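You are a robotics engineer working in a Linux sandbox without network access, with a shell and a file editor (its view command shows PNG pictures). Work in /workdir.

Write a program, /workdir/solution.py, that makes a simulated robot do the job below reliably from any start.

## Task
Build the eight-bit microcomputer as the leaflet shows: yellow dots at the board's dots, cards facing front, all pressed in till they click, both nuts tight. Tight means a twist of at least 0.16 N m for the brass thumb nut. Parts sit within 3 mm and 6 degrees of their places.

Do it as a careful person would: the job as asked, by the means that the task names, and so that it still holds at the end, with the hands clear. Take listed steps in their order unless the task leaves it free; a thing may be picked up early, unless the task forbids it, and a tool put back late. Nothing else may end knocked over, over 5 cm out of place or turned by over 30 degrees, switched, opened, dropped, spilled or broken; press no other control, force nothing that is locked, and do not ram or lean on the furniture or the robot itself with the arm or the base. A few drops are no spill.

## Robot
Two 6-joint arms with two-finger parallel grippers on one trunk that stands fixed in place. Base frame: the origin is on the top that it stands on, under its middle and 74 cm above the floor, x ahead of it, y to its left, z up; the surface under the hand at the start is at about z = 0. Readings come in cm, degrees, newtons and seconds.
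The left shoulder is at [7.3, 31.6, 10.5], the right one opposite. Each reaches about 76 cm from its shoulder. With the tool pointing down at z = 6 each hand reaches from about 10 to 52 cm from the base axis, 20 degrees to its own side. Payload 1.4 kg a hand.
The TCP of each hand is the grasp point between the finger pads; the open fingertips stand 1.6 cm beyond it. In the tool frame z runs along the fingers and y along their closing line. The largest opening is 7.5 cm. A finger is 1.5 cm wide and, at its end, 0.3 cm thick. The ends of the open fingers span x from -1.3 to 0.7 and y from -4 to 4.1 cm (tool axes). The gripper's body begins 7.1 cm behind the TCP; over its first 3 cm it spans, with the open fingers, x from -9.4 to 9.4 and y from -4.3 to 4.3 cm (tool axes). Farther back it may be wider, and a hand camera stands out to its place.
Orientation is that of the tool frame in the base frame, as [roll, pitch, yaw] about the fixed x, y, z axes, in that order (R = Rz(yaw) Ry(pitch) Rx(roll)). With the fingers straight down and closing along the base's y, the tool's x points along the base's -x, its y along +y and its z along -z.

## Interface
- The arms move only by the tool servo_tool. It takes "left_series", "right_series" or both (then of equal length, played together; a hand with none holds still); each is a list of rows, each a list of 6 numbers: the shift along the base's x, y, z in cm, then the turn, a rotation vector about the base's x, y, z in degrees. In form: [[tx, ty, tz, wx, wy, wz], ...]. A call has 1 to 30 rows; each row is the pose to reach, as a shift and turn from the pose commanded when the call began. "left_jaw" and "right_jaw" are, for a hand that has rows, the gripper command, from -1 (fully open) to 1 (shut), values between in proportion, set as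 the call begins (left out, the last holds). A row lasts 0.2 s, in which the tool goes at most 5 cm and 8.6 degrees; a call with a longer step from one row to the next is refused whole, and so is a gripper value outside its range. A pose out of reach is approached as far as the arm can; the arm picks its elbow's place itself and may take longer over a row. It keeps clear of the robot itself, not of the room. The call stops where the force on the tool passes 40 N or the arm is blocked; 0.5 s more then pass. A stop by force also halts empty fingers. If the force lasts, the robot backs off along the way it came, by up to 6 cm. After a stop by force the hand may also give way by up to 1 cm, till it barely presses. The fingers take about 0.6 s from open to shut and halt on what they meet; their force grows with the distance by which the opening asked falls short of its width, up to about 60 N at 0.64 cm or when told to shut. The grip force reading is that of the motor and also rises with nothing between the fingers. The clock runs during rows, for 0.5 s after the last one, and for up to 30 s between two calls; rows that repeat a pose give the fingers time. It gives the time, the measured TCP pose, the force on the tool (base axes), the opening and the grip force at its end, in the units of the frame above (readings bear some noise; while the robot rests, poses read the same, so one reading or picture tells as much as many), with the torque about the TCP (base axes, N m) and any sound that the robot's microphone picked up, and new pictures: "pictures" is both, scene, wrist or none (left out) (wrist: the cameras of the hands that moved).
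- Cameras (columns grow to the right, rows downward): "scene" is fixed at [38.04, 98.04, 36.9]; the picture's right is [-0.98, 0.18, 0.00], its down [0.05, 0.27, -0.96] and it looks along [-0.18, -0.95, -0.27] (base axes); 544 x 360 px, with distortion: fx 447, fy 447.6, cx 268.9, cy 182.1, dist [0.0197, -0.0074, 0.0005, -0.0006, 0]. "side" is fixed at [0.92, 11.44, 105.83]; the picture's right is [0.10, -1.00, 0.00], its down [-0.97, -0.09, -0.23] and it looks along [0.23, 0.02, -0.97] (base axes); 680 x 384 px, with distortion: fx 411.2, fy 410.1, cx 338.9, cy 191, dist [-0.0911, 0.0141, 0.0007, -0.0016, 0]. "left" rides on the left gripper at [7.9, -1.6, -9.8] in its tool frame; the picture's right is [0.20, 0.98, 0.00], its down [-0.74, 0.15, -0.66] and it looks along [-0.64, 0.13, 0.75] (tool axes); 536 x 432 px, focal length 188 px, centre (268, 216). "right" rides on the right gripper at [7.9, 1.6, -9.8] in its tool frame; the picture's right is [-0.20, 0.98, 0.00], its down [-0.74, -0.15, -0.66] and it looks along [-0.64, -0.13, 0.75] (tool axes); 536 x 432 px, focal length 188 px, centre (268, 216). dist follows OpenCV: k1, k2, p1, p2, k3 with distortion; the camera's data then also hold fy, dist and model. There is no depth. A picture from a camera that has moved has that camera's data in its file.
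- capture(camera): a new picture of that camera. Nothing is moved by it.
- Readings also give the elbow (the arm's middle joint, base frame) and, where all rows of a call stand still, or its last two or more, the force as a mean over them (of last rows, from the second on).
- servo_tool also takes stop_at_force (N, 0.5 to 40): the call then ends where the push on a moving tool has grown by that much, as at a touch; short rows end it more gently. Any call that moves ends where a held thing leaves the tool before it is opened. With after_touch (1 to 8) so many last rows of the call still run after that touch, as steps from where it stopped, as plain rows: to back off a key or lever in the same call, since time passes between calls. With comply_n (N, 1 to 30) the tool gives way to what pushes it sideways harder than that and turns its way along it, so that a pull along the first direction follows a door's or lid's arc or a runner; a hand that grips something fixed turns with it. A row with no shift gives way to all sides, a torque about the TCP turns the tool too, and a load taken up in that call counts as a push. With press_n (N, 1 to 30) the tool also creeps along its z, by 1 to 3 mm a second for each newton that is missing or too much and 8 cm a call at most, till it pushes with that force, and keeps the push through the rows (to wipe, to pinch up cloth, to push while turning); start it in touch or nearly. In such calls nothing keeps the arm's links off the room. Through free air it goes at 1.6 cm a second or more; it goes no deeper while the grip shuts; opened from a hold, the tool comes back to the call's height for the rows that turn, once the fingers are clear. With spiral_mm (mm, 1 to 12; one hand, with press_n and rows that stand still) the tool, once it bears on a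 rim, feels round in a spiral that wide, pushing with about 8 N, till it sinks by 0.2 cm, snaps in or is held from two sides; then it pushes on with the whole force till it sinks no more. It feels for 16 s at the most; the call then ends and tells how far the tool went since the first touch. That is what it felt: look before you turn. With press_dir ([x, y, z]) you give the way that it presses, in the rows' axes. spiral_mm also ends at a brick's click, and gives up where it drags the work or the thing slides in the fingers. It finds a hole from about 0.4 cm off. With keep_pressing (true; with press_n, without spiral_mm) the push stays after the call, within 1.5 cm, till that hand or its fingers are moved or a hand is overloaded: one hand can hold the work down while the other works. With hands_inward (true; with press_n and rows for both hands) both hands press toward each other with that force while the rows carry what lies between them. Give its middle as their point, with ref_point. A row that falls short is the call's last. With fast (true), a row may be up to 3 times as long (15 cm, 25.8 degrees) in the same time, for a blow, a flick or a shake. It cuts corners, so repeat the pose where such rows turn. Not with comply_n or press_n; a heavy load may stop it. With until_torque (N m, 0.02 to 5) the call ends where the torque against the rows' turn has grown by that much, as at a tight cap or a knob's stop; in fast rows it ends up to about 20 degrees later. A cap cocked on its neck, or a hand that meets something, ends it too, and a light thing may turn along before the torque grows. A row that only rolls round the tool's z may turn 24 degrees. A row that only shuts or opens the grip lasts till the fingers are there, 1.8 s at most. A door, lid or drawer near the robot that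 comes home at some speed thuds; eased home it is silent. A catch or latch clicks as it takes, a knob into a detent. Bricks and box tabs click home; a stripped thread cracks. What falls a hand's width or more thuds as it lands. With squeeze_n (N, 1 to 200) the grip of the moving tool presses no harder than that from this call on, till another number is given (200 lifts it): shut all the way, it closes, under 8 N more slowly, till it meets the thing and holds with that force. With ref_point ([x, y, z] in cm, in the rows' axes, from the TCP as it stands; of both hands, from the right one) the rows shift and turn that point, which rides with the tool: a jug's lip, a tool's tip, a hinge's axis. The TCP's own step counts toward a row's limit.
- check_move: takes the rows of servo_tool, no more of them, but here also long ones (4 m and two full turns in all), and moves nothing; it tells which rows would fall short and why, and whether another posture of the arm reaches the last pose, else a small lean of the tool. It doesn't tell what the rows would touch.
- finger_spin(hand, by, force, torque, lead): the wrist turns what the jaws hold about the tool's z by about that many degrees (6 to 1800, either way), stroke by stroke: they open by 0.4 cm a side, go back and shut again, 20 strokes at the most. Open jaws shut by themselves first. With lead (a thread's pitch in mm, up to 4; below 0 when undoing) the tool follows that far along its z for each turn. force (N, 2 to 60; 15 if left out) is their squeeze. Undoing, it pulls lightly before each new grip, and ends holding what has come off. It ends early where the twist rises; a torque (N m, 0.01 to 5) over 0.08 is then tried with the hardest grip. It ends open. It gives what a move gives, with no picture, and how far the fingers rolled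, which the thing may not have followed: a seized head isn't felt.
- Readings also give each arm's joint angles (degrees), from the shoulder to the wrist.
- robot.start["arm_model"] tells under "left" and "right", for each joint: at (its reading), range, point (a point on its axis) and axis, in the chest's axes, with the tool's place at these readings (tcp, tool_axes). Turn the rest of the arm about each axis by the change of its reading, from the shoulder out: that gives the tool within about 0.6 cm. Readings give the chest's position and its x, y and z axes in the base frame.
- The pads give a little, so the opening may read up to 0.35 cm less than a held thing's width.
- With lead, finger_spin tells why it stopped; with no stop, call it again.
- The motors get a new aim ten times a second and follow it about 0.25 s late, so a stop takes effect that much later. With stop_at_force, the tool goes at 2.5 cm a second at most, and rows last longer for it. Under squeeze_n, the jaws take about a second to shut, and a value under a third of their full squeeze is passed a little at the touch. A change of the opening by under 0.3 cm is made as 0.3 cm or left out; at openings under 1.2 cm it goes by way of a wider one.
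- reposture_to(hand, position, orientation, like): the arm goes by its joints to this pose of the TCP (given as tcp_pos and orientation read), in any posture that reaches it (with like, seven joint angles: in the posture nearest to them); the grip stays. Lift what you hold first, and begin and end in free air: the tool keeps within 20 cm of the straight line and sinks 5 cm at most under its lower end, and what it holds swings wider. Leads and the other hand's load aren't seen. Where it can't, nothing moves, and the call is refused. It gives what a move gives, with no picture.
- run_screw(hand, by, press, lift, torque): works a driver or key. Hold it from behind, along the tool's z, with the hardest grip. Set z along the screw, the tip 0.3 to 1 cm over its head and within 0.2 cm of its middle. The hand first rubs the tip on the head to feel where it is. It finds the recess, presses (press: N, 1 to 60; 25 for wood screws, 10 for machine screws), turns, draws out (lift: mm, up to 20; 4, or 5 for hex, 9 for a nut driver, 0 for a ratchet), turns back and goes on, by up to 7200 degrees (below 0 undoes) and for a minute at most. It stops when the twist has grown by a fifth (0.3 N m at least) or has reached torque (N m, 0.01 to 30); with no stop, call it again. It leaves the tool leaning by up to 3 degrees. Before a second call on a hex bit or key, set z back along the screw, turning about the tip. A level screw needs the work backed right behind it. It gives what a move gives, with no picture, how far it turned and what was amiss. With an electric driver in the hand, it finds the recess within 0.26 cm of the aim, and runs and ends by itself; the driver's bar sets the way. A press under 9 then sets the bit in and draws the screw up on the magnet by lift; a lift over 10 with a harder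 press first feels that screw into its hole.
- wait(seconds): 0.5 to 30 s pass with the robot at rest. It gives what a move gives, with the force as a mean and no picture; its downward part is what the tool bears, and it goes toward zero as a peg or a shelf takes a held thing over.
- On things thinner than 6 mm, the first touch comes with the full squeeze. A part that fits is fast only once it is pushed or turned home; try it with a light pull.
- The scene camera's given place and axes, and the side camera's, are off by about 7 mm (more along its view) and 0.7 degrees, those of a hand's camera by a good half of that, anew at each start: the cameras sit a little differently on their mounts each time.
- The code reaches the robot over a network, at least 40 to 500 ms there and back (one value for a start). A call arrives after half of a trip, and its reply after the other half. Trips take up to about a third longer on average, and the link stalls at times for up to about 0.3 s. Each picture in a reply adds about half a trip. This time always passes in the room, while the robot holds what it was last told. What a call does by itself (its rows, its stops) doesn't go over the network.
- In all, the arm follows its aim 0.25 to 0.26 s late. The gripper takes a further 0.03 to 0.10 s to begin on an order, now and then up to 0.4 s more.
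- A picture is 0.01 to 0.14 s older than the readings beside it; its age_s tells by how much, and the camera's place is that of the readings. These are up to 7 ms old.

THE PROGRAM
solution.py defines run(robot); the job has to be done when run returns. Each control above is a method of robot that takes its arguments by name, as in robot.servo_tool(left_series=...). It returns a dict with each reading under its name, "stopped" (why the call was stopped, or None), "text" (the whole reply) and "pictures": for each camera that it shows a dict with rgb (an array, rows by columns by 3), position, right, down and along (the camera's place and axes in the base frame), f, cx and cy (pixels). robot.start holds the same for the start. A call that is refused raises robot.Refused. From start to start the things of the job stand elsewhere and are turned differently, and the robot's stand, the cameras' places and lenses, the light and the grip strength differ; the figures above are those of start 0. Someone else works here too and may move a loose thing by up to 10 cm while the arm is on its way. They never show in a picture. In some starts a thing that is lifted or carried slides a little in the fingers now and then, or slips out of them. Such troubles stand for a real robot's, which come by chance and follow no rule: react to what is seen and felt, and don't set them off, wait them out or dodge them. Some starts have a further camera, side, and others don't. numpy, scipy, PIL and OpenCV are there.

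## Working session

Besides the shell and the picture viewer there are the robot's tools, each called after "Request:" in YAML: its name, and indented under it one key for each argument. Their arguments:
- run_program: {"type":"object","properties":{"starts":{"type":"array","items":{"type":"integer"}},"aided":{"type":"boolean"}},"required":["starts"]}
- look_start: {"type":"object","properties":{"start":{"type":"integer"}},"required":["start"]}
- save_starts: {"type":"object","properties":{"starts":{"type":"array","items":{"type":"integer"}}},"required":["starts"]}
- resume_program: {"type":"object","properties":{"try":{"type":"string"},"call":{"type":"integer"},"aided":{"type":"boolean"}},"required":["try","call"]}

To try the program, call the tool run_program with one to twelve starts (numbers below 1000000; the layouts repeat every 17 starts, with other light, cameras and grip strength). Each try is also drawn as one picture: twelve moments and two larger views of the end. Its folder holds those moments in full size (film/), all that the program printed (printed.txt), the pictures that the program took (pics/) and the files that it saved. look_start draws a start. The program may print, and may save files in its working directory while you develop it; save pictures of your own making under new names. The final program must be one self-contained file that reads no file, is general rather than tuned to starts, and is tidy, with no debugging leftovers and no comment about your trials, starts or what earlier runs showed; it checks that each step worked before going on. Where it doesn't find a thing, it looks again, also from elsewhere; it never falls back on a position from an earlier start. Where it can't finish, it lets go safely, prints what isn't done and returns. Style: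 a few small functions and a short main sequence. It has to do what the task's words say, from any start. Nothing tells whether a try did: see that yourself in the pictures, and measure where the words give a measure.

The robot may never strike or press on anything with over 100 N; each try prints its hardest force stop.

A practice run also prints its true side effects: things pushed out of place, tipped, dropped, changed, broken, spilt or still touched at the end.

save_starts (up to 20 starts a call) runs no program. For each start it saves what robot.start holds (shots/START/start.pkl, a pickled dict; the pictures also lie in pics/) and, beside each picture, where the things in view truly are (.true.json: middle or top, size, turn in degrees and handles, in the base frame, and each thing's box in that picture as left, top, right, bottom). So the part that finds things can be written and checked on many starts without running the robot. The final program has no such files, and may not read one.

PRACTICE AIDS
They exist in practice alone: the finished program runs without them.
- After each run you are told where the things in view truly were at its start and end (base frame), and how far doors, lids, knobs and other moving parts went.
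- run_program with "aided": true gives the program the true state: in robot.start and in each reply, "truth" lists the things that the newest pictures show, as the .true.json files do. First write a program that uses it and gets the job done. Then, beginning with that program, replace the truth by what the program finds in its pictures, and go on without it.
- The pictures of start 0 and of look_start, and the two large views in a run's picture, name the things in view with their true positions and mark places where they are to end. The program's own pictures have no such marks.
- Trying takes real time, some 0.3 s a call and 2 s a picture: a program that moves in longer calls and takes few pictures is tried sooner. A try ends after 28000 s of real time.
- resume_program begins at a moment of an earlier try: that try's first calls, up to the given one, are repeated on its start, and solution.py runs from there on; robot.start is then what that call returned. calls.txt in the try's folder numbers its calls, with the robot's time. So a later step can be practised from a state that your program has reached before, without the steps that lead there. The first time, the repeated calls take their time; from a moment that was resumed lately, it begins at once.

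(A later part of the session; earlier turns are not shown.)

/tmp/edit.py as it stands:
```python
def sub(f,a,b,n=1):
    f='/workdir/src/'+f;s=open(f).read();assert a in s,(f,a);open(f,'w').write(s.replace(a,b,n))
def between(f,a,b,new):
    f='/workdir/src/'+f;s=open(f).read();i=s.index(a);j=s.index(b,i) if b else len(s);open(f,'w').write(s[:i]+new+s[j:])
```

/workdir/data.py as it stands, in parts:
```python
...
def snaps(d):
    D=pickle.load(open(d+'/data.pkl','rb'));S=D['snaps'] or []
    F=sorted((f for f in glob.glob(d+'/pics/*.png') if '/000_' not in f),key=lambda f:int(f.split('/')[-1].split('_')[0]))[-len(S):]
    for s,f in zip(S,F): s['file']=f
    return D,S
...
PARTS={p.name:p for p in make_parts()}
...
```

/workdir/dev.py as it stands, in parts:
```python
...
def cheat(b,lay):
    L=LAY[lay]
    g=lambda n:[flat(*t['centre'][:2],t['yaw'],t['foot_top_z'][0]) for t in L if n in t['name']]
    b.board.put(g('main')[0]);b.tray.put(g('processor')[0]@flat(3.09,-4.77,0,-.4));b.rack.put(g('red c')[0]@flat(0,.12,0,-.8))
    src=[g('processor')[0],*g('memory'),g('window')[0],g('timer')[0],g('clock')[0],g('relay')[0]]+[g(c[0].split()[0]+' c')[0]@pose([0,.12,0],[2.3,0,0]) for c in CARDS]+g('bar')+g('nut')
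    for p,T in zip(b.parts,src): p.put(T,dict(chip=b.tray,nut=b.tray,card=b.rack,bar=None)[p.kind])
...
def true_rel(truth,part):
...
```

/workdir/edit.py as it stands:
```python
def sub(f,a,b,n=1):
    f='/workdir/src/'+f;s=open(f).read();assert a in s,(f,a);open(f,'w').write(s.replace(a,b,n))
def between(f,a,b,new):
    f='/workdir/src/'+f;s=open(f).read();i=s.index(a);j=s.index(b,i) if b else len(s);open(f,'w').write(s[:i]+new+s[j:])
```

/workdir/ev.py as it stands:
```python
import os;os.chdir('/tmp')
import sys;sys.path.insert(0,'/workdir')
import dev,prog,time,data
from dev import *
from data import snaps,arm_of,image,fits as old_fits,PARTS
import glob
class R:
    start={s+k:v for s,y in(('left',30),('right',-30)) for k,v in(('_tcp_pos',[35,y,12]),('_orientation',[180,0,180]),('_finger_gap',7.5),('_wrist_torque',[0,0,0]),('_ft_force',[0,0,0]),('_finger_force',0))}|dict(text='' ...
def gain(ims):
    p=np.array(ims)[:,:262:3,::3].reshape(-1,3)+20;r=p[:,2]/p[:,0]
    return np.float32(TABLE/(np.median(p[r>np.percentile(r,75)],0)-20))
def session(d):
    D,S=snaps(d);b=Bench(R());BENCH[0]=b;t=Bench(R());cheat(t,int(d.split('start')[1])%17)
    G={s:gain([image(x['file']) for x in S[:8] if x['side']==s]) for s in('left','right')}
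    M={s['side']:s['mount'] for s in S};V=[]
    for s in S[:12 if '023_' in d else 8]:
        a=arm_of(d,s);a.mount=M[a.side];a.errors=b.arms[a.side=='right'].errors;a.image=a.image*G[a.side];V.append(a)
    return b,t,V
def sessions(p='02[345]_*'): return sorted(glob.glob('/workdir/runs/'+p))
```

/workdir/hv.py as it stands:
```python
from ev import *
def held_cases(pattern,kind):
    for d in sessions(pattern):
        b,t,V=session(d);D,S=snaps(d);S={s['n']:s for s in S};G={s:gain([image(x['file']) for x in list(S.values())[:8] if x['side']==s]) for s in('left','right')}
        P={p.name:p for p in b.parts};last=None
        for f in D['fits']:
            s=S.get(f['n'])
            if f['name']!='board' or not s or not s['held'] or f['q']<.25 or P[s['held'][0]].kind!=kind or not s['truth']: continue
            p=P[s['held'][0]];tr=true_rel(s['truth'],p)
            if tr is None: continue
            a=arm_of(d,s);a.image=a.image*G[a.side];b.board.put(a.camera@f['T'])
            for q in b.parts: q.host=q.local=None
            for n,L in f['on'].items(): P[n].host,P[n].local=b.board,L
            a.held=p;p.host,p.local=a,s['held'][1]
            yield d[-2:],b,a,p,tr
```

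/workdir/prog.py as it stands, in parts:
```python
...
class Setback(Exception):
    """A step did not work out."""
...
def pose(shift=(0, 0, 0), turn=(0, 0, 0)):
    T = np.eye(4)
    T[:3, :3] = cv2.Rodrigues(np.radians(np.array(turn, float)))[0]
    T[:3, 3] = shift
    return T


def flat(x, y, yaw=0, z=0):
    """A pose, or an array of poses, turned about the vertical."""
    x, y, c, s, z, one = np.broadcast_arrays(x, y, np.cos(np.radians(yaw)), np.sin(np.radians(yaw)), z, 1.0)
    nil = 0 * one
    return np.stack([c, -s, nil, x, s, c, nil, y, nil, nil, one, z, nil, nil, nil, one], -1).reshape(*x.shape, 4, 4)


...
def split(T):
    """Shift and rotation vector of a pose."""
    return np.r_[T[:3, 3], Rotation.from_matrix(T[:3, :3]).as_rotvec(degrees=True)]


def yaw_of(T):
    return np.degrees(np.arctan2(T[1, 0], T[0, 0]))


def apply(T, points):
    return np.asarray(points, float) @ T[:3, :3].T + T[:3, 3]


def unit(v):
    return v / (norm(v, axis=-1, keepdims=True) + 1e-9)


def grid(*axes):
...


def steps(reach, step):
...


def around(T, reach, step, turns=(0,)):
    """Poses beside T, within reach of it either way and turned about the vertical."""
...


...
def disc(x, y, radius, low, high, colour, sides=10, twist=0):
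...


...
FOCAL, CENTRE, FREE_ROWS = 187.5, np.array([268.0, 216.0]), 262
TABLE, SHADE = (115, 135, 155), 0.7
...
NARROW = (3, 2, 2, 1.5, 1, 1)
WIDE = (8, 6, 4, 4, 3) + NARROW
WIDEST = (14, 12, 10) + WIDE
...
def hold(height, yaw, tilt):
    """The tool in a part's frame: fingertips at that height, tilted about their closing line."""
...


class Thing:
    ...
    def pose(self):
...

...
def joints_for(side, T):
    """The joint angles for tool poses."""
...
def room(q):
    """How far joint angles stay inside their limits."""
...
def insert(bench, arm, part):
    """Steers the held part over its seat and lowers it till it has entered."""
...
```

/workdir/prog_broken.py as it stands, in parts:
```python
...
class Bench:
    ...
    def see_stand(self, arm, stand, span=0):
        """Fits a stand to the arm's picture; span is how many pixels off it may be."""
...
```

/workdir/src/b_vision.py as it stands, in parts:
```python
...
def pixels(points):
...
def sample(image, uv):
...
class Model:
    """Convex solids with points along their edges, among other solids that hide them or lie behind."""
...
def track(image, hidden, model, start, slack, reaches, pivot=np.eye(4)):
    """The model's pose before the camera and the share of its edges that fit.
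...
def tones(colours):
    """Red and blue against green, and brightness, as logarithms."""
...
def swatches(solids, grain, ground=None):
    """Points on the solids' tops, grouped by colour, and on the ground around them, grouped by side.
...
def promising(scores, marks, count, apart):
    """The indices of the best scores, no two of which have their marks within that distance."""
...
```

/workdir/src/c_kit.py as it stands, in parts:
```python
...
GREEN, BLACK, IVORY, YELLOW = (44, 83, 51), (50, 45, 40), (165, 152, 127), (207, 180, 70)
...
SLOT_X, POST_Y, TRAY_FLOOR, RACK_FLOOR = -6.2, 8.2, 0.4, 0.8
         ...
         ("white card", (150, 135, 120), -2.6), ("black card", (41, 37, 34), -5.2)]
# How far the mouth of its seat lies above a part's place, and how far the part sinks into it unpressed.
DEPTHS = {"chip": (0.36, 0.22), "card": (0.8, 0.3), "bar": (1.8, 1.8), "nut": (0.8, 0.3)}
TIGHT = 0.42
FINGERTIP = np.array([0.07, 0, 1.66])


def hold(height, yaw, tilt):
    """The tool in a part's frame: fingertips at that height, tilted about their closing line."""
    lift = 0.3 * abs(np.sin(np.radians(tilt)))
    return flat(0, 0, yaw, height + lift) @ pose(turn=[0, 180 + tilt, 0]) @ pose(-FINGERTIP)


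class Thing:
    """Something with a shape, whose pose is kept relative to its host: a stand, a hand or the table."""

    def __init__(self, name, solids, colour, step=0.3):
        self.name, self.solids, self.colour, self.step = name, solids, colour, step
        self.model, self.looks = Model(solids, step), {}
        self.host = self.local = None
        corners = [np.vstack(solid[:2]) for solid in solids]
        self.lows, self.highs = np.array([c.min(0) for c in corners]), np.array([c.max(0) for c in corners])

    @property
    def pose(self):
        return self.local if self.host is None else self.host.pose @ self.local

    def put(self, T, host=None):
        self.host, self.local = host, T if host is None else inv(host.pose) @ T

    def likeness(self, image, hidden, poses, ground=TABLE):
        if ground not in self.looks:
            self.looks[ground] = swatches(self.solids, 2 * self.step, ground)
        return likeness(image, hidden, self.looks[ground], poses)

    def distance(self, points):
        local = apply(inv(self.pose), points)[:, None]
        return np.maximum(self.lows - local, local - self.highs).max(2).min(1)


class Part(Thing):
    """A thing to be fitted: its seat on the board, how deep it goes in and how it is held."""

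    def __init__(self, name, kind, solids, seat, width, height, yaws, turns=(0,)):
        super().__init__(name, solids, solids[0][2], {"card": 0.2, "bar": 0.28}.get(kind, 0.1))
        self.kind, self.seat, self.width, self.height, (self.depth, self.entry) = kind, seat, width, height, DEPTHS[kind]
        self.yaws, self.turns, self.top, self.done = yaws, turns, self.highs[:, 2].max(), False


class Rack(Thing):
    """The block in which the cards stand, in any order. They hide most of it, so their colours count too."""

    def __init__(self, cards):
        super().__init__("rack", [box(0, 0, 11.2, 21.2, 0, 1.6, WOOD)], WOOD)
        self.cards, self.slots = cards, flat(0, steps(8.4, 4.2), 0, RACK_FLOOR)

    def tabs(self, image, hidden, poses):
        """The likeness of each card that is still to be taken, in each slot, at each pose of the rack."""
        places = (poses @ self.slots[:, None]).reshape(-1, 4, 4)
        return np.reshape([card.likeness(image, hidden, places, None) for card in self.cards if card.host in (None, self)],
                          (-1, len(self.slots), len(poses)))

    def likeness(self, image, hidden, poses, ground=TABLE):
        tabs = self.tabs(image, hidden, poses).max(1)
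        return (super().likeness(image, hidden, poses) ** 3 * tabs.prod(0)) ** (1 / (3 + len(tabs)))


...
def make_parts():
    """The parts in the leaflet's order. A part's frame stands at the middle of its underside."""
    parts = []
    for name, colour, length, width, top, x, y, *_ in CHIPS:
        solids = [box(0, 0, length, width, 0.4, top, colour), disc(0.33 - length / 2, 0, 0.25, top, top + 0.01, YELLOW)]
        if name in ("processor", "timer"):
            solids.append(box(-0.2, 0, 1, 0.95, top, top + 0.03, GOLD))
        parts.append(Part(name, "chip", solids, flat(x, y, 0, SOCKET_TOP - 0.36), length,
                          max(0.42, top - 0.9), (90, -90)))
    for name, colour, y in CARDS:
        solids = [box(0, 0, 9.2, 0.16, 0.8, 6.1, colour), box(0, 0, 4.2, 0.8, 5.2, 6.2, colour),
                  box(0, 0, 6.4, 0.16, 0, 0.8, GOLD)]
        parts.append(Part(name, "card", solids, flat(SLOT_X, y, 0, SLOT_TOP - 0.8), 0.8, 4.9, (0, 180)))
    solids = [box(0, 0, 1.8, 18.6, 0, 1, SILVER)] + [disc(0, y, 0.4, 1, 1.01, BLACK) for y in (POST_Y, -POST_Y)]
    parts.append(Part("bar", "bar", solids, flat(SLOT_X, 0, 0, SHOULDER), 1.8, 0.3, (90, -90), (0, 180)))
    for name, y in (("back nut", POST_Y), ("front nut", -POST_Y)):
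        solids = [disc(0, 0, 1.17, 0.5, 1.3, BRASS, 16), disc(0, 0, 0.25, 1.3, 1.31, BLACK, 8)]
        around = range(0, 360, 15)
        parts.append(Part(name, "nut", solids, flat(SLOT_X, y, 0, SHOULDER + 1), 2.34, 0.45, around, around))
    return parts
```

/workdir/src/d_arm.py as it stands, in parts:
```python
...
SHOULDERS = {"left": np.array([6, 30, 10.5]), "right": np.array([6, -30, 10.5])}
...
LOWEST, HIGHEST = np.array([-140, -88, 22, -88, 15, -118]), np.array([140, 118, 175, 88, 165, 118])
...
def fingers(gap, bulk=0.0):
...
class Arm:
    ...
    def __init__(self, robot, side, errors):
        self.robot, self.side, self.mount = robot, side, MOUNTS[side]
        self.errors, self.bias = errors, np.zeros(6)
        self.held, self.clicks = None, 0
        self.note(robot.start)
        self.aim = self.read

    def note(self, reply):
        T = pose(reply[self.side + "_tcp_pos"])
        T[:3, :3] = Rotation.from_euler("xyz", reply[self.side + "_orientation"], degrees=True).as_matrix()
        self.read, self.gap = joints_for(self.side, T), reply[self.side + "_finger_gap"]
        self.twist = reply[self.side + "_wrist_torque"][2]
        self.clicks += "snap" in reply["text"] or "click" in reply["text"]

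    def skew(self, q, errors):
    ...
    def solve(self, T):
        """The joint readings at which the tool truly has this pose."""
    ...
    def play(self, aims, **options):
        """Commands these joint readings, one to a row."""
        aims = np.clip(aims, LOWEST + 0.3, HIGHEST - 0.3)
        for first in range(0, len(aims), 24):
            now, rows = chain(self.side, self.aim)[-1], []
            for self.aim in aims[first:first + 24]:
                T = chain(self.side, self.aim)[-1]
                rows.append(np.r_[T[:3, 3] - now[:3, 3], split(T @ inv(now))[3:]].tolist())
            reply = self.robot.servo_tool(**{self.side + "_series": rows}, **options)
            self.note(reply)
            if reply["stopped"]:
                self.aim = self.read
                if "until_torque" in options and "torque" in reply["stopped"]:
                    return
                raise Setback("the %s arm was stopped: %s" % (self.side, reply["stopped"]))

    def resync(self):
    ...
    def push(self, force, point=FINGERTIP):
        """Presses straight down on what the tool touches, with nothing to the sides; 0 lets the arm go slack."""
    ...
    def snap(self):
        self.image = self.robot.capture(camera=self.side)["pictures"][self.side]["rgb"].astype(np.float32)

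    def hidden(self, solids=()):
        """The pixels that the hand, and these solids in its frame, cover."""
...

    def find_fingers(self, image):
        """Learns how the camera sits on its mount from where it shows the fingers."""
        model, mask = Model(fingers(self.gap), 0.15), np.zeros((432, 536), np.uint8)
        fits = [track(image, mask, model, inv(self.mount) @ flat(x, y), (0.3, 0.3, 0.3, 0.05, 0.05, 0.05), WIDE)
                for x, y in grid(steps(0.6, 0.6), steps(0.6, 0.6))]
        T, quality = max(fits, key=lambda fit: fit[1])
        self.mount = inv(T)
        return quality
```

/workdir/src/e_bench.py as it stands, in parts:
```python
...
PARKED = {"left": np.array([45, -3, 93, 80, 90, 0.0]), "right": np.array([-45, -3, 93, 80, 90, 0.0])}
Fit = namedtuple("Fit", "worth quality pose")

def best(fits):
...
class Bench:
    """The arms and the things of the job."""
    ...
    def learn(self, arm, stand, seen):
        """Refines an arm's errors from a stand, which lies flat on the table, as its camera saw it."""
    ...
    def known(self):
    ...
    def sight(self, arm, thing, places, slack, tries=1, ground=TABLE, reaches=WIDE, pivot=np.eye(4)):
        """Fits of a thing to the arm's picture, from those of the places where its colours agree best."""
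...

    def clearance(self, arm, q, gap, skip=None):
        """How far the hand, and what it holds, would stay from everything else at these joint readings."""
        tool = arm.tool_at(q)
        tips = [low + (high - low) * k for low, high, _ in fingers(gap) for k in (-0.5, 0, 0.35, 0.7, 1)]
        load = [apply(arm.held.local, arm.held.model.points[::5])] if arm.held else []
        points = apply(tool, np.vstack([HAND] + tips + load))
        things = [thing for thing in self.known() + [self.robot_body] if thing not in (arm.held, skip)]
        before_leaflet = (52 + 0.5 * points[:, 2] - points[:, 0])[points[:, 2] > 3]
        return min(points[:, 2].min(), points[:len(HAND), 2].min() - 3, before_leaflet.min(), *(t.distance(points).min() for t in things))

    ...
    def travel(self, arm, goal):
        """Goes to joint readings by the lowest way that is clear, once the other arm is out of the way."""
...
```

View /workdir/v/m.jpg

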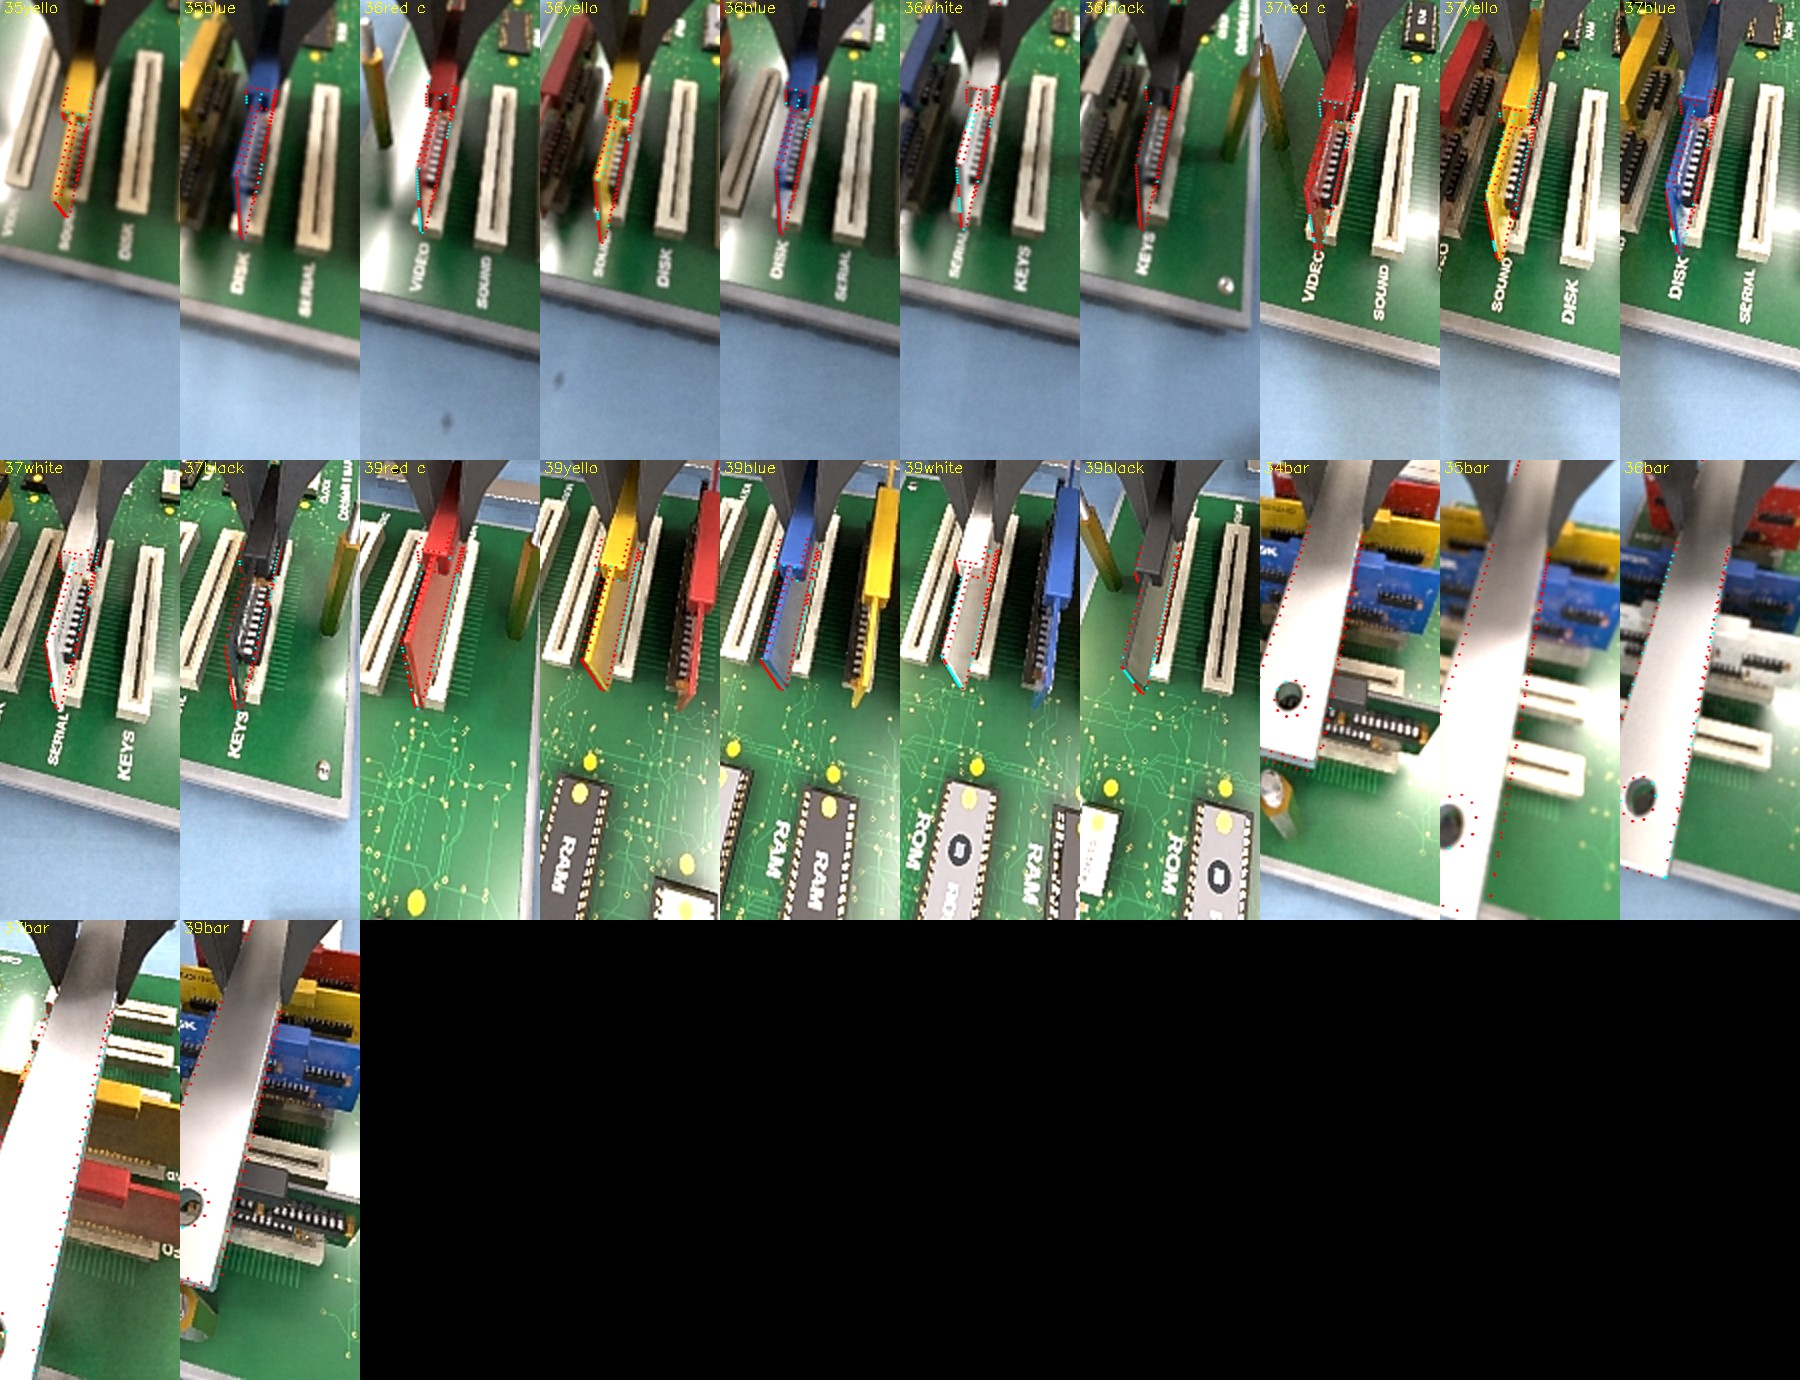

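```bash
cd /workdir; cat > /tmp/b.py <<'E'
import sys;sys.path.insert(0,'/workdir')
from ev import *
import re
for d in sessions('024_*'):
    D,S=snaps(d);S={s['n']:s for s in S};cur=None;out=[];last=None
    for l in open(d+'/log.txt'):
        m=re.match(r'\[(\d+)\] FIT (.*) real',l)
        if m:
            if out: print(d[-2:],cur,' '.join(out))
            cur=m[2];out=[]
        if not cur or 'card' not in cur: continue
        m=re.match(r'\[(\d+)\].*see (.*) q (\S+).* rel (\[.*?\])',l)
        if m: last=true_rel(S[int(m[1])]['truth'],PARTS[m[2]])
        m=re.match(r'\[(\d+)\] +push (\d+) \[(.*?)\] \[(.*?)\]',l)
        if m:
            if m[2]=='4': out.append(str(last))
            out.append('%s:%.0f/%.2f'%(m[2],float(m[3].split()[2]),float(m[4].split()[2])))
        if 'heard' in l: out.append(re.search('heard: (\w+)',l)[1]+('+STOP' if 'limit' in l else ''))
        if 'SETBACK' in l: out.append('FAIL')
E
python /tmp/b.py 2>&1 | cut -c1-220
```

```text
/tmp/b.py:18: SyntaxWarning: invalid escape sequence '\w'
  if 'heard' in l: out.append(re.search('heard: (\w+)',l)[1]+('+STOP' if 'limit' in l else ''))
34 red card [ 0.09 -0.09  0.5   1.    1.  ] 4:7/-0.06 10:12/-0.13 16:17/-0.14 snap 22:24/-0.51
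34 yellow card [-0.06  0.01  0.6   0.    1.  ] 4:6/-0.05 10:10/-0.21 16:18/-0.09 snap 22:23/-0.41
34 blue card [-0.   -0.09  0.6   0.    1.  ] 4:7/-0.04 10:12/-0.20 snap 16:17/-0.44
34 white card [-0.35  0.01  0.7   0.    1.  ] 4:9/-0.01 10:13/-0.03 16:20/-0.08 22:25/-0.22 28:28/-0.62 FAIL
34 black card [ 0.11 -0.09  0.7   0.    0.  ] 4:8/-0.08 10:13/-0.22 snap 16:18/-0.41
35 red card FAIL
35 yellow card [-0.04 -0.02  0.6   0.    1.  ] 4:6/-0.08 10:12/-0.16 snap 16:18/-0.53
35 blue card [ 0.09 -0.02  0.7  -1.    0.  ] 4:7/-0.08 10:12/-0.19 16:19/-0.07 snap 22:23/-0.50
35 white card FAIL
35 black card FAIL
36 red card [ 0.  -0.   0.6  1.   0. ] 4:6/-0.04 10:13/-0.13 snap 16:18/-0.58
36 yellow card [-0.6  0.   0.7  1.   0. ] 4:8/-0.02 10:13/-0.07 16:19/-0.08 22:23/-0.40 28:29/-0.50 FAIL
36 blue card [-0.2 -0.1  0.6  1.   1. ] 4:8/-0.02 10:13/-0.12 snap 16:18/-0.55
36 white card [ 0.  -0.1  0.6  1.   1. ] 4:7/-0.09 10:13/-0.12 16:20/-0.04 snap 22:23/-0.53
36 black card [-0.3 -0.1  0.7  1.   1. ] 4:8/-0.01 10:14/-0.03 16:20/-0.07 22:22/-0.34 28:29/-0.42 FAIL
37 red card [-0.1  -0.01  0.6   1.    1.  ] 4:6/-0.10 10:15/-0.09 snap 16:16/-0.51
37 yellow card [-0.06  0.05  0.4   0.    2.  ] 4:7/-0.03 10:14/-0.08 16:20/-0.09 snap 22:24/-0.49
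37 blue card [-0.2  -0.01  0.5   0.    2.  ] 4:8/-0.05 10:13/-0.06 16:19/-0.10 22:25/-0.41 28:30/-0.44 FAIL
37 white card [-0.06  0.08  0.5   1.    1.  ] 4:8/-0.05 10:13/-0.08 16:18/-0.15 snap+STOP FAIL pop
37 black card [-0.1   0.03  0.5   1.    1.  ] 4:6/-0.03 10:13/-0.10 16:20/-0.10 snap+STOP FAIL pop
39 red card [-0.03 -0.08  0.6   0.    1.  ] 4:7/-0.10 10:13/-0.23 snap 16:18/-0.35
39 yellow card [-0.12 -0.08  0.6   0.    1.  ] 4:8/-0.11 10:12/-0.36 snap 16:18/-0.39
39 blue card [-0.01 -0.08  0.6   0.    0.  ] 4:8/-0.04 10:13/-0.18 16:20/-0.05 snap 22:20/-0.57
39 white card [ 0.1  -0.09  0.6   0.    1.  ] 4:8/-0.14 10:14/-0.10 16:20/-0.02 snap+STOP FAIL pop
39 black card [0.11 0.01 0.6  0.   0.  ] 4:5/-0.08 10:10/-0.18 16:18/-0.05 22:24/-0.10 snap 28:24/-0.60
```

```bash
cd /workdir; cat > /tmp/b.py <<'E'
import sys;sys.path.insert(0,'/workdir')
from ev import *
b=Bench(R());cheat(b,7);a=b.arms[0]
for turn in (0,15,25):
  cheat(b,7);b.rack.put(b.rack.pose@flat(0,0,turn))
  for p in b.parts[7:12]:
    s=''
    for yaw in (0,180):
        for tilt in range(-70,71,10):
            g=hold(p.height,yaw,tilt);q1=joints_for('left',p.pose@g);q2=joints_for('left',b.board.pose@p.seat@g)
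            r=min(room(q1),room(q2))
            if r>-14: s+=' (%d,%d: %.0f %.0f)'%(yaw,tilt,room(q1),room(q2))
    print(turn,p.name,s)
E
python /tmp/b.py 2>&1 | cut -c1-260
```

```text
0 red card  (0,10: -9 15) (0,20: -4 9) (0,30: 1 3) (0,40: 6 -3) (0,50: 9 -9) (180,20: 8 -5) (180,30: -1 7) (180,40: -10 9)
0 yellow card  (0,40: -9 -3) (0,50: -4 -10) (180,10: 17 -8) (180,20: 9 1) (180,30: 1 12) (180,40: -7 10)
0 blue card  (0,-10: -9 26) (0,0: -4 22) (0,10: 1 16) (0,20: 5 9) (0,30: 9 3) (0,40: 13 -4) (0,50: 15 -10) (180,0: 22 -11) (180,10: 14 -3) (180,20: 5 6) (180,30: -5 14)
0 white card  (0,0: -9 22) (0,10: -3 16) (0,20: 2 9) (0,30: 6 3) (0,40: 10 -4) (0,50: 13 -11) (180,-10: 32 -14) (180,0: 24 -6) (180,10: 16 1) (180,20: 7 9) (180,30: -2 16) (180,40: -12 14)
0 black card  (0,20: -11 9) (0,30: -5 2) (0,40: 0 -5) (0,50: 4 -12) (180,-10: 28 -10) (180,0: 25 -3) (180,10: 17 4) (180,20: 9 11) (180,30: 0 18) (180,40: -8 17)
15 red card  (0,-20: -12 20) (0,-10: -5 23) (0,0: 2 21) (0,10: 9 15) (0,20: 15 9) (0,30: 21 3) (0,40: 19 -3) (0,50: 18 -9) (180,20: 13 -5) (180,30: 5 7) (180,40: -3 9) (180,50: -11 7)
15 yellow card  (0,0: -10 22) (0,10: -1 16) (0,20: 8 9) (0,30: 13 3) (0,40: 11 -3) (0,50: 10 -10) (180,10: 19 -8) (180,20: 13 1) (180,30: 6 12) (180,40: -1 10) (180,50: -7 9)
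15 blue card  (0,-30: -10 20) (0,-20: -3 23) (0,-10: 3 26) (0,0: 9 22) (0,10: 14 16) (0,20: 19 9) (0,30: 23 3) (0,40: 28 -4) (0,50: 25 -10) (180,0: 22 -11) (180,10: 16 -3) (180,20: 9 6) (180,30: 1 14) (180,40: -9 12)
15 white card  (0,-20: -7 24) (0,-10: -0 27) (0,0: 6 22) (0,10: 12 16) (0,20: 17 9) (0,30: 22 3) (0,40: 24 -4) (0,50: 23 -11) (180,-10: 30 -14) (180,0: 24 -6) (180,10: 18 1) (180,20: 11 9) (180,30: 3 16) (180,40: -5 14) (180,50: -14 13)
15 black card  (0,-10: -10 27) (0,0: -3 22) (0,10: 5 16) (0,20: 12 9) (0,30: 17 2) (0,40: 15 -5) (0,50: 14 -12) (180,-10: 27 -10) (180,0: 26 -3) (180,10: 20 4) (180,20: 13 11) (180,30: 6 18) (180,40: -1 17) (180,50: -9 15)
25 red card  (0,-30: -10 17) (0,-20: -2 20) (0,-10: 6 23) (0,0: 13 21) (0,10: 20 15) (0,20: 25 9) (0,30: 24 3) (0,40: 23 -3) (0,50: 23 -9) (180,20: 16 -5) (180,30: 10 7) (180,40: 3 9) (180,50: -4 7) (180,60: -12 5)
25 yellow card  (0,-20: -13 21) (0,-10: -3 24) (0,0: 6 22) (0,10: 16 16) (0,20: 17 9) (0,30: 16 3) (0,40: 15 -3) (0,50: 15 -10) (180,10: 21 -8) (180,20: 16 1) (180,30: 10 12) (180,40: 4 10) (180,50: -2 9) (180,60: -8 7)
25 blue card  (0,-40: -10 17) (0,-30: -2 20) (0,-20: 5 23) (0,-10: 11 26) (0,0: 17 22) (0,10: 22 16) (0,20: 27 9) (0,30: 32 3) (0,40: 33 -4) (0,50: 26 -10) (180,0: 22 -11) (180,10: 18 -3) (180,20: 12 6) (180,30: 5 14) (180,40: -3 12) (180,50: -12 11)
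25 white card  (0,-40: -14 19) (0,-30: -5 22) (0,-20: 2 24) (0,-10: 9 27) (0,0: 15 22) (0,10: 21 16) (0,20: 27 9) (0,30: 29 3) (0,40: 28 -4) (0,50: 26 -11) (180,-10: 29 -14) (180,0: 25 -6) (180,10: 20 1) (180,20: 15 9) (180,30: 8 16) (180,40: 1 14) (180,50: -7
25 black card  (0,-20: -6 26) (0,-10: 2 27) (0,0: 10 22) (0,10: 18 16) (0,20: 21 9) (0,30: 20 2) (0,40: 19 -5) (0,50: 19 -12) (180,-10: 26 -10) (180,0: 26 -3) (180,10: 22 4) (180,20: 16 11) (180,30: 10 18) (180,40: 4 17) (180,50: -3 15) (180,60: -10 15)
```

```bash
cd /workdir
python - <<'E'
from edit import *
f='c_kit.py'
between(f,'# How far the mouth','FINGERTIP =','''# How far the mouth of its seat lies above a part's place, how far it sinks in under what light push,
# its play, and a spot beside the mouth (with its height) on which it can be set to learn how it sits in the hand.
Seating = namedtuple("Seating", "depth entry nudge play rest")
SEATING = {"chip": Seating(0.36, 0.16, 4, 0.13, (0.5, 0, 0)), "card": Seating(0.8, 0.3, 10, 0.22, (1.2, 0, 0)),
           "bar": Seating(1.8, 0.5, 2, 0.22, (0.6, 0, 0)), "nut": Seating(0.8, 0.3, 2, 0.2, (0, 2.8, -0.8))}
TIGHT = 0.42
''')
between(f,'def hold(','class Thing','''def hold(height, yaw, tilt, back=0):
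    """The tool in a part's frame: fingertips at that height, tilted about their closing line."""
    lift = 0.3 * abs(np.sin(np.radians(tilt)))
    return flat(0, 0, yaw, height + lift) @ pose([-back, 0, 0], [0, 180 + tilt, 0]) @ pose(-FINGERTIP)


''')
between(f,'    def likeness(self, image, hidden, poses, ground=TABLE):\n        if','    def distance','''    def likeness(self, image, hidden, poses, ground=TABLE, grain=None):
        if (ground, grain) not in self.looks:
            self.looks[ground, grain] = swatches(self.solids, grain or 2 * self.step, ground)
        return likeness(image, hidden, self.looks[ground, grain], poses)

''')
sub(f,'''    def likeness(self, image, hidden, poses, ground=TABLE):
        tabs''','''    def likeness(self, image, hidden, poses, *_):
        tabs''')
between(f,'class Part(','class Rack','''class Part(Thing):
    """A thing to be fitted: its seat on the board, how it goes in and how it is held."""

    def __init__(self, name, kind, solids, seat, width, height, yaws, turns=(0,)):
        super().__init__(name, solids, solids[0][2], {"card": 0.2, "bar": 0.15}.get(kind, 0.1))
        self.kind, self.seat, self.width, self.height, self.yaws, self.turns = kind, seat, width, height, yaws, turns
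        self.depth, self.entry, self.nudge, self.play, self.rest = SEATING[kind]
        self.top, self.landings, self.done = self.highs[:, 2].max(), 0, False


''')
sub(f,'disc(0, y, 0.4, 1, 1.01, BLACK)','disc(0, y, 0.28, 1, 1.01, BLACK)')
sub(f,'''        self.cards, self.slots = cards, flat(0, steps(8.4, 4.2), 0, RACK_FLOOR)
''','''        self.cards, self.turned = cards, False
        self.slots = flat(0, steps(8.4, 4.2), 0, RACK_FLOOR) @ pose(turn=[2.3, 0, 0])
''')
f='d_arm.py'
sub(f,'''self.held, self.clicks = None, 0''','''self.held, self.clicks, self.gain = None, 0, np.float32(1)''')
sub(f,'''        self.clicks += "snap" in reply["text"] or "click" in reply["text"]
''','''        heard = reply["text"].partition("heard:")[2]
        self.clicks += ("snap" in heard or "click" in heard) - ("pop" in heard)
''')
sub(f,'''                raise Setback("the %s arm was stopped: %s" % (self.side, reply["stopped"]))
''','''                raise Setback("the %s arm was %s" % (self.side, reply["stopped"]))
            if self.held and self.gap < self.held.width - 0.4:
                raise Setback("the %s slipped out" % self.held.name)
''')
sub(f,'''["rgb"].astype(np.float32)''','''["rgb"] * self.gain''')
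between(f,'    def find_fingers',None,'''    def calibrate(self, views):
        """Learns the camera's colour cast from the blue table, and its seat from where it shows the fingers."""
        colours = np.array([view.image[:FREE_ROWS:3, ::3] for view in views]).reshape(-1, 3)
        blueness = (colours[:, 2] + 20) / (colours[:, 0] + 20)
        self.gain = np.float32(TABLE / np.median(colours[blueness > np.percentile(blueness, 75)], 0))
        image = np.mean([view.image for view in views], 0) * self.gain
        model, nothing = Model(fingers(self.gap), 0.15), np.zeros(image.shape[:2], np.uint8)
        fits = [track(image, nothing, model, inv(self.mount) @ flat(x, y), (0.3, 0.3, 0.3, 0.05, 0.05, 0.05), WIDE)
                for x, y in grid(steps(0.6, 0.6), steps(0.6, 0.6))]
        self.mount = inv(max(fits, key=lambda fit: fit[1])[0])
        for view in views:
            view.image, view.mount = view.image * self.gain, self.mount

    def lowest(self):
        """The height of the fingertips' lowest corner."""
        return apply(self.pose, grid([-0.56, 0.71], [-self.gap / 2, self.gap / 2], FINGERTIP[2:]))[:, 2].min()


''')
f='e_bench.py'
sub(f,'''    def clearance(''','''    def see_stand(self, arm, stand, reach=0):
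        """Fits a stand to the arm's picture. With reach, it may be that far off, and the arm's errors are learnt."""
        slack, pivot = np.array([0.4, 0.4, 0.3, 0.7, 0.7, 1]) * (4 if reach else 1), inv(stand.pose) @ pose(arm.pose[:3, 3])
        fits = self.sight(arm, stand, stand.pose[None], slack, pivot=pivot)
        if reach:
            places = around(stand.pose, reach, 0.6, steps(2 * reach, 4))
            fits += self.sight(arm, stand, places, slack, 3, reaches=WIDEST, pivot=pivot)
        fit = best(fits)
        if fit.quality > 0.2:
            if reach:
                self.learn(arm, stand, inv(arm.camera) @ fit.pose)
            stand.put(fit.pose)
        return fit.quality > 0.2

    def see_part(self, arm, part, reach=0, rise=0.003):
        """Fits a part at rest to the arm's picture. It may be off by reach, and by rise in its height."""
        slack = (0.5, 0.5, rise, 0.1, 0.1, 0.01 if part.kind == "nut" else 4)
        ground = part.host.colour if part.host else TABLE
        fits = self.sight(arm, part, part.pose[None], slack, 1, ground, NARROW)
        turns = [0] if part.kind == "nut" else steps(5 + 5 * reach, 2 if part.kind == "bar" else 5)
        if reach:
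            turns = np.r_[turns, turns + 180] if part.kind == "chip" else turns
        fit = best(fits + self.sight(arm, part, around(part.pose, reach or 0.45, 0.15, turns), slack, 3, ground, NARROW))
        if fit.worth > FAINT:
            part.put(fit.pose, part.host)
        return fit.worth > FAINT

    def see_held(self, arm):
        """Fits the held part where it may have slid between the pads. A card, seen edge-on, tells nothing."""
        part, slack = arm.held, (0.3, 0.02, 0.003, 0.03, 2, 0.3)
        if part.kind != "card":
            pads = part.pads()
            slides = part.pose @ pads @ flat(steps(1, 0.1), 0) @ inv(pads)
            stays, moves = (best(self.sight(arm, part, places, slack, 2, None, NARROW, pads)) for places in (part.pose[None], slides))
            fit = moves if moves.worth > 1.15 * stays.worth else stays
            if fit.quality > 0.15:
                part.put(fit.pose, arm)

    def clearance(''')
sub(f,'''Fit = namedtuple(''','''FAINT = 0.15
Fit = namedtuple(''')
sub('c_kit.py','''        self.top, self.landings, self.done = self.highs[:, 2].max(), 0, False
''','''        self.top, self.landings, self.done = self.highs[:, 2].max(), 0, False

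    def pads(self):
        """While it is held: an upright frame on the part, at the fingertips, with y along their closing line."""
        tips = inv(self.local) @ pose(FINGERTIP)
        return flat(*tips[:2, 3], np.degrees(np.arctan2(-tips[0, 1], tips[1, 1])), self.height)
''')
E
cat > src/f_survey.py <<'E'
# ---------------------------------------------------------------- finding things

PLAIN = {"board": 0.22, "tray": 0.38, "rack": 0.2, "bar": 0.4}


def look_from(bench, arm, swing, radius, height=17):
    """Takes a picture from above the table; the result is the arm as it stood then."""
    T = flat(*SHOULDERS[arm.side][:2], swing) @ pose([radius, 0, height], [0, 170, 0])
    bench.travel(arm, np.clip(arm.solve(T), LOWEST + 2, HIGHEST - 2))
    arm.snap()
    return copy(arm)


def look_around(bench, arm, radius):
    return [look_from(bench, arm, swing * (1 if arm.side == "left" else -1), radius) for swing in (-75, -40, -5, 30)]


def look_toward(bench, point, height=17, aside=0):
    arm = min(bench.arms, key=lambda arm: norm(point[:2] - SHOULDERS[arm.side][:2]))
    x, y = point[:2] - SHOULDERS[arm.side][:2]
    return look_from(bench, arm, np.degrees(np.arctan2(y, x)) + aside, np.clip(np.hypot(x, y) + 5 - 0.6 * height, 19, 38), height)


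def in_view(view, places):
    seen = apply(inv(view.camera), places[:, :3, 3])
    return (np.abs(pixels(seen) - [268, 130]) < [268, 145]).all(1) & (norm(seen, axis=1) < 44) & (seen[:, 2] > 5)


def guesses(bench, thing, views):
    """Where the views' colours suggest that a stand or the bar lies, the likeliest place first."""
    spots = grid(np.arange(5, 56, 1.2), np.arange(-50, 66, 1.2), [0.3])
    spots = spots[np.all([other.distance(spots) > 0 for other in bench.known() + [bench.robot_body]
                          if thing not in (other, other.host)], 0)]
    places = flat(spots[:, :1], spots[:, 1:2], np.arange(0, 360 if thing is bench.board else 180, 7.5)).reshape(-1, 4, 4)
    scores = np.zeros(len(places))
    for view in views:
        k = in_view(view, places)
        scores[k] = np.maximum(scores[k], thing.likeness(view.image, view.hidden(), inv(view.camera) @ places[k], TABLE, 0.6))
    return places[promising(scores, places[:, :2, 3], 5, 9)]


def sort_cards(view, rack):
    """Tells by their colours in which slots the cards stand, and by their dark chips which way they face."""
    cards = [card for card in rack.cards if card.host in (None, rack)]
    scores = rack.tabs(view.image, view.hidden(), inv(view.camera) @ rack.pose[None])[..., 0]
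    evidence = 0
    for card, slot in zip(cards, linear_sum_assignment(-scores)[1]):
        card.host, card.local = rack, rack.slots[slot]
        T = inv(view.camera) @ card.pose
        eye = unit(inv(T)[:3, 3] - [0, 0, 4])
        uv = pixels(apply(T, grid([-2.9, 2.9], [0.2 * np.sign(eye[1])], [3.8, 5.6])))[None]
        chips, bare = tones(sample(view.image, uv))[0, :, 2].reshape(2, 2).T
        if 0.2 < abs(eye[1]) < 0.8 and card.colour[0] > 100 and not sample(view.hidden(), uv).any() and (uv > 0).all():
            evidence -= eye[1] * (np.mean(bare - chips) - 0.25) * card.colour[1]
    return evidence


def confirm(bench, thing, guess):
    """Looks closely at a guess, again where that puts the thing elsewhere; true if it is plainly there."""
    for _ in range(3):
        view = look_toward(bench, guess[:3, 3])
        places = around(guess, 9, 0.75, steps(174 if thing is bench.board else 90, 6))
        if thing is bench.rack and all(card.host is None for card in thing.cards):
            thing.put(places[thing.likeness(view.image, view.hidden(), inv(view.camera) @ places).argmax()])
            sort_cards(view, thing)
        fit = best(bench.sight(view, thing, places, (2, 2, 1.5, 3, 3, 5), 5, reaches=WIDEST))
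        if fit.worth < PLAIN[thing.name] / 2:
            break
        if fit.worth > PLAIN[thing.name] and norm(fit.pose[:2, 3] - guess[:2, 3]) < 4:
            thing.put(fit.pose)
            return view
        guess = flat(*fit.pose[:2, 3], yaw_of(fit.pose))
E
./build.sh; cat > /tmp/c.py <<'E'
import sys;sys.path.insert(0,'/workdir')
from ev import *
for d in sessions()[int(sys.argv[1])::2]:
    b,t,V=session(d);out=[];t0=time.time();th=b.rack;tr=t.rack.pose
    W=sorted(V,key=lambda v:norm((pixels(apply(inv(v.camera),tr[:3,3]))-[268,140])/[2,1])+1e3*(apply(inv(v.camera),tr[:3,3])[2]<3))[:2]
    for v in W:
        for c in th.cards: c.host=c.local=None
        Q=around(tr@flat(2.2,-1.3,7),9,.75,steps(90,6));th.put(Q[th.likeness(v.image,v.hidden(),inv(v.camera)@Q).argmax()]);sort_cards(v,th)
        fit=best(b.sight(v,th,Q,(2,2,1.5,3,3,5),5,reaches=WIDEST));th.put(fit.pose);e=sort_cards(v,th);b.see_stand(v,th,1);e2=sort_cards(v,th)
        f2=best(b.sight(v,th,th.pose[None],(2,2,1.5,3,3,5)))
        sl=[round(c.local[1,3]/4.2)+2 for c in th.cards]
        out.append('%.2f %.2f -> %.2f %.2f dyaw %3.0f ev %4.0f %4.0f %s |'%(*fit[:2],*f2[:2],yaw_of(inv(tr)@th.pose),e,e2,'ok' if sl==[2,0,4,3,1] else sl))
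    print(d[-2:],*out,'%.0fs'%(time.time()-t0),flush=True)
E
export OMP_NUM_THREADS=1; python /tmp/c.py 0 & python /tmp/c.py 1; wait
```

```text
17 0.21 0.28 -> 0.17 0.18 dyaw  -2 ev  125  -48 ok | 0.27 0.35 -> 0.27 0.35 dyaw  -2 ev   85   83 ok | 4s
19 0.25 0.39 -> 0.25 0.39 dyaw  -2 ev   10   -2 ok | 0.28 0.46 -> 0.28 0.46 dyaw  -1 ev   60   46 ok | 5s
20 0.28 0.35 -> 0.25 0.27 dyaw  -4 ev   95    7 [2, 0, 4, 1, 3] | 0.22 0.30 -> 0.22 0.30 dyaw  -4 ev   35   47 ok | 4s
22 0.25 0.29 -> 0.05 0.04 dyaw  -4 ev   75  -30 [2, 1, 4, 3, 0] | 0.30 0.31 -> 0.30 0.31 dyaw  -4 ev   36  -10 ok | 5s
23 0.24 0.42 -> 0.24 0.42 dyaw  -2 ev  103    8 ok | 0.29 0.44 -> 0.29 0.44 dyaw  -1 ev   52   68 ok | 5s
24 0.27 0.50 -> 0.10 0.16 dyaw   4 ev   95    2 [2, 3, 4, 0, 1] | 0.29 0.46 -> 0.29 0.46 dyaw   4 ev   22   22 ok | 4s
25 0.32 0.42 -> 0.10 0.11 dyaw  -2 ev   99  -99 [1, 4, 3, 2, 0] | 0.26 0.34 -> 0.26 0.34 dyaw  -2 ev   64   18 ok | 4s
26 0.28 0.43 -> 0.28 0.43 dyaw   2 ev   -1   13 ok | 0.26 0.39 -> 0.26 0.39 dyaw   2 ev   51   69 ok | 4s
29 0.31 0.48 -> 0.31 0.48 dyaw  -2 ev    8   15 ok | 0.28 0.43 -> 0.30 0.49 dyaw  -2 ev    8   43 ok | 4s
30 0.31 0.43 -> 0.16 0.20 dyaw  -2 ev  104   36 ok | 0.28 0.42 -> 0.28 0.42 dyaw  -2 ev   -4   -8 ok | 4s
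35 0.24 0.33 -> 0.23 0.33 dyaw   0 ev   16    2 ok | 0.19 0.27 -> 0.19 0.27 dyaw   1 ev   58   54 ok | 4s
34 0.22 0.24 -> 0.16 0.15 dyaw  -2 ev   76   -8 ok | 0.27 0.49 -> 0.27 0.49 dyaw  -2 ev   92   76 ok | 4s
37 0.22 0.42 -> 0.23 0.46 dyaw  -3 ev   41  -37 [2, 1, 4, 3, 0] | 0.10 0.15 -> 0.11 0.15 dyaw -85 ev    0    0 [0, 3, 2, 1, 4] | 4s
36 0.30 0.42 -> 0.30 0.42 dyaw  -1 ev   61    2 ok | 0.27 0.35 -> 0.27 0.35 dyaw  -1 ev   86   35 ok | 5s
39 0.24 0.40 -> 0.05 0.08 dyaw  -4 ev   42  -35 [4, 3, 0, 2, 1] | 0.26 0.46 -> 0.26 0.46 dyaw  -4 ev    0    0 ok | 5s
38 0.25 0.43 -> 0.11 0.15 dyaw   2 ev   29  -44 ok | 0.24 0.45 -> 0.25 0.49 dyaw   2 ev   46  -17 ok | 5s
52 0.21 0.27 -> 0.21 0.27 dyaw   1 ev   19   -1 ok | 0.19 0.24 -> 0.19 0.25 dyaw   1 ev   56   20 ok | 4s
51 0.24 0.29 -> 0.19 0.21 dyaw  -2 ev   83  -11 ok | 0.26 0.46 -> 0.26 0.46 dyaw  -2 ev   76   68 ok | 4s
54 0.25 0.42 -> 0.24 0.36 dyaw  -3 ev   39    5 [2, 1, 4, 3, 0] | 0.07 0.11 -> 0.07 0.13 dyaw  87 ev    0    0 [3, 2, 1, 4, 0] | 4s
53 0.29 0.48 -> 0.29 0.48 dyaw  -1 ev   73  -38 ok | 0.21 0.34 -> 0.10 0.10 dyaw  -1 ev   93   23 [3, 1, 0, 4, 2] | 4s
```

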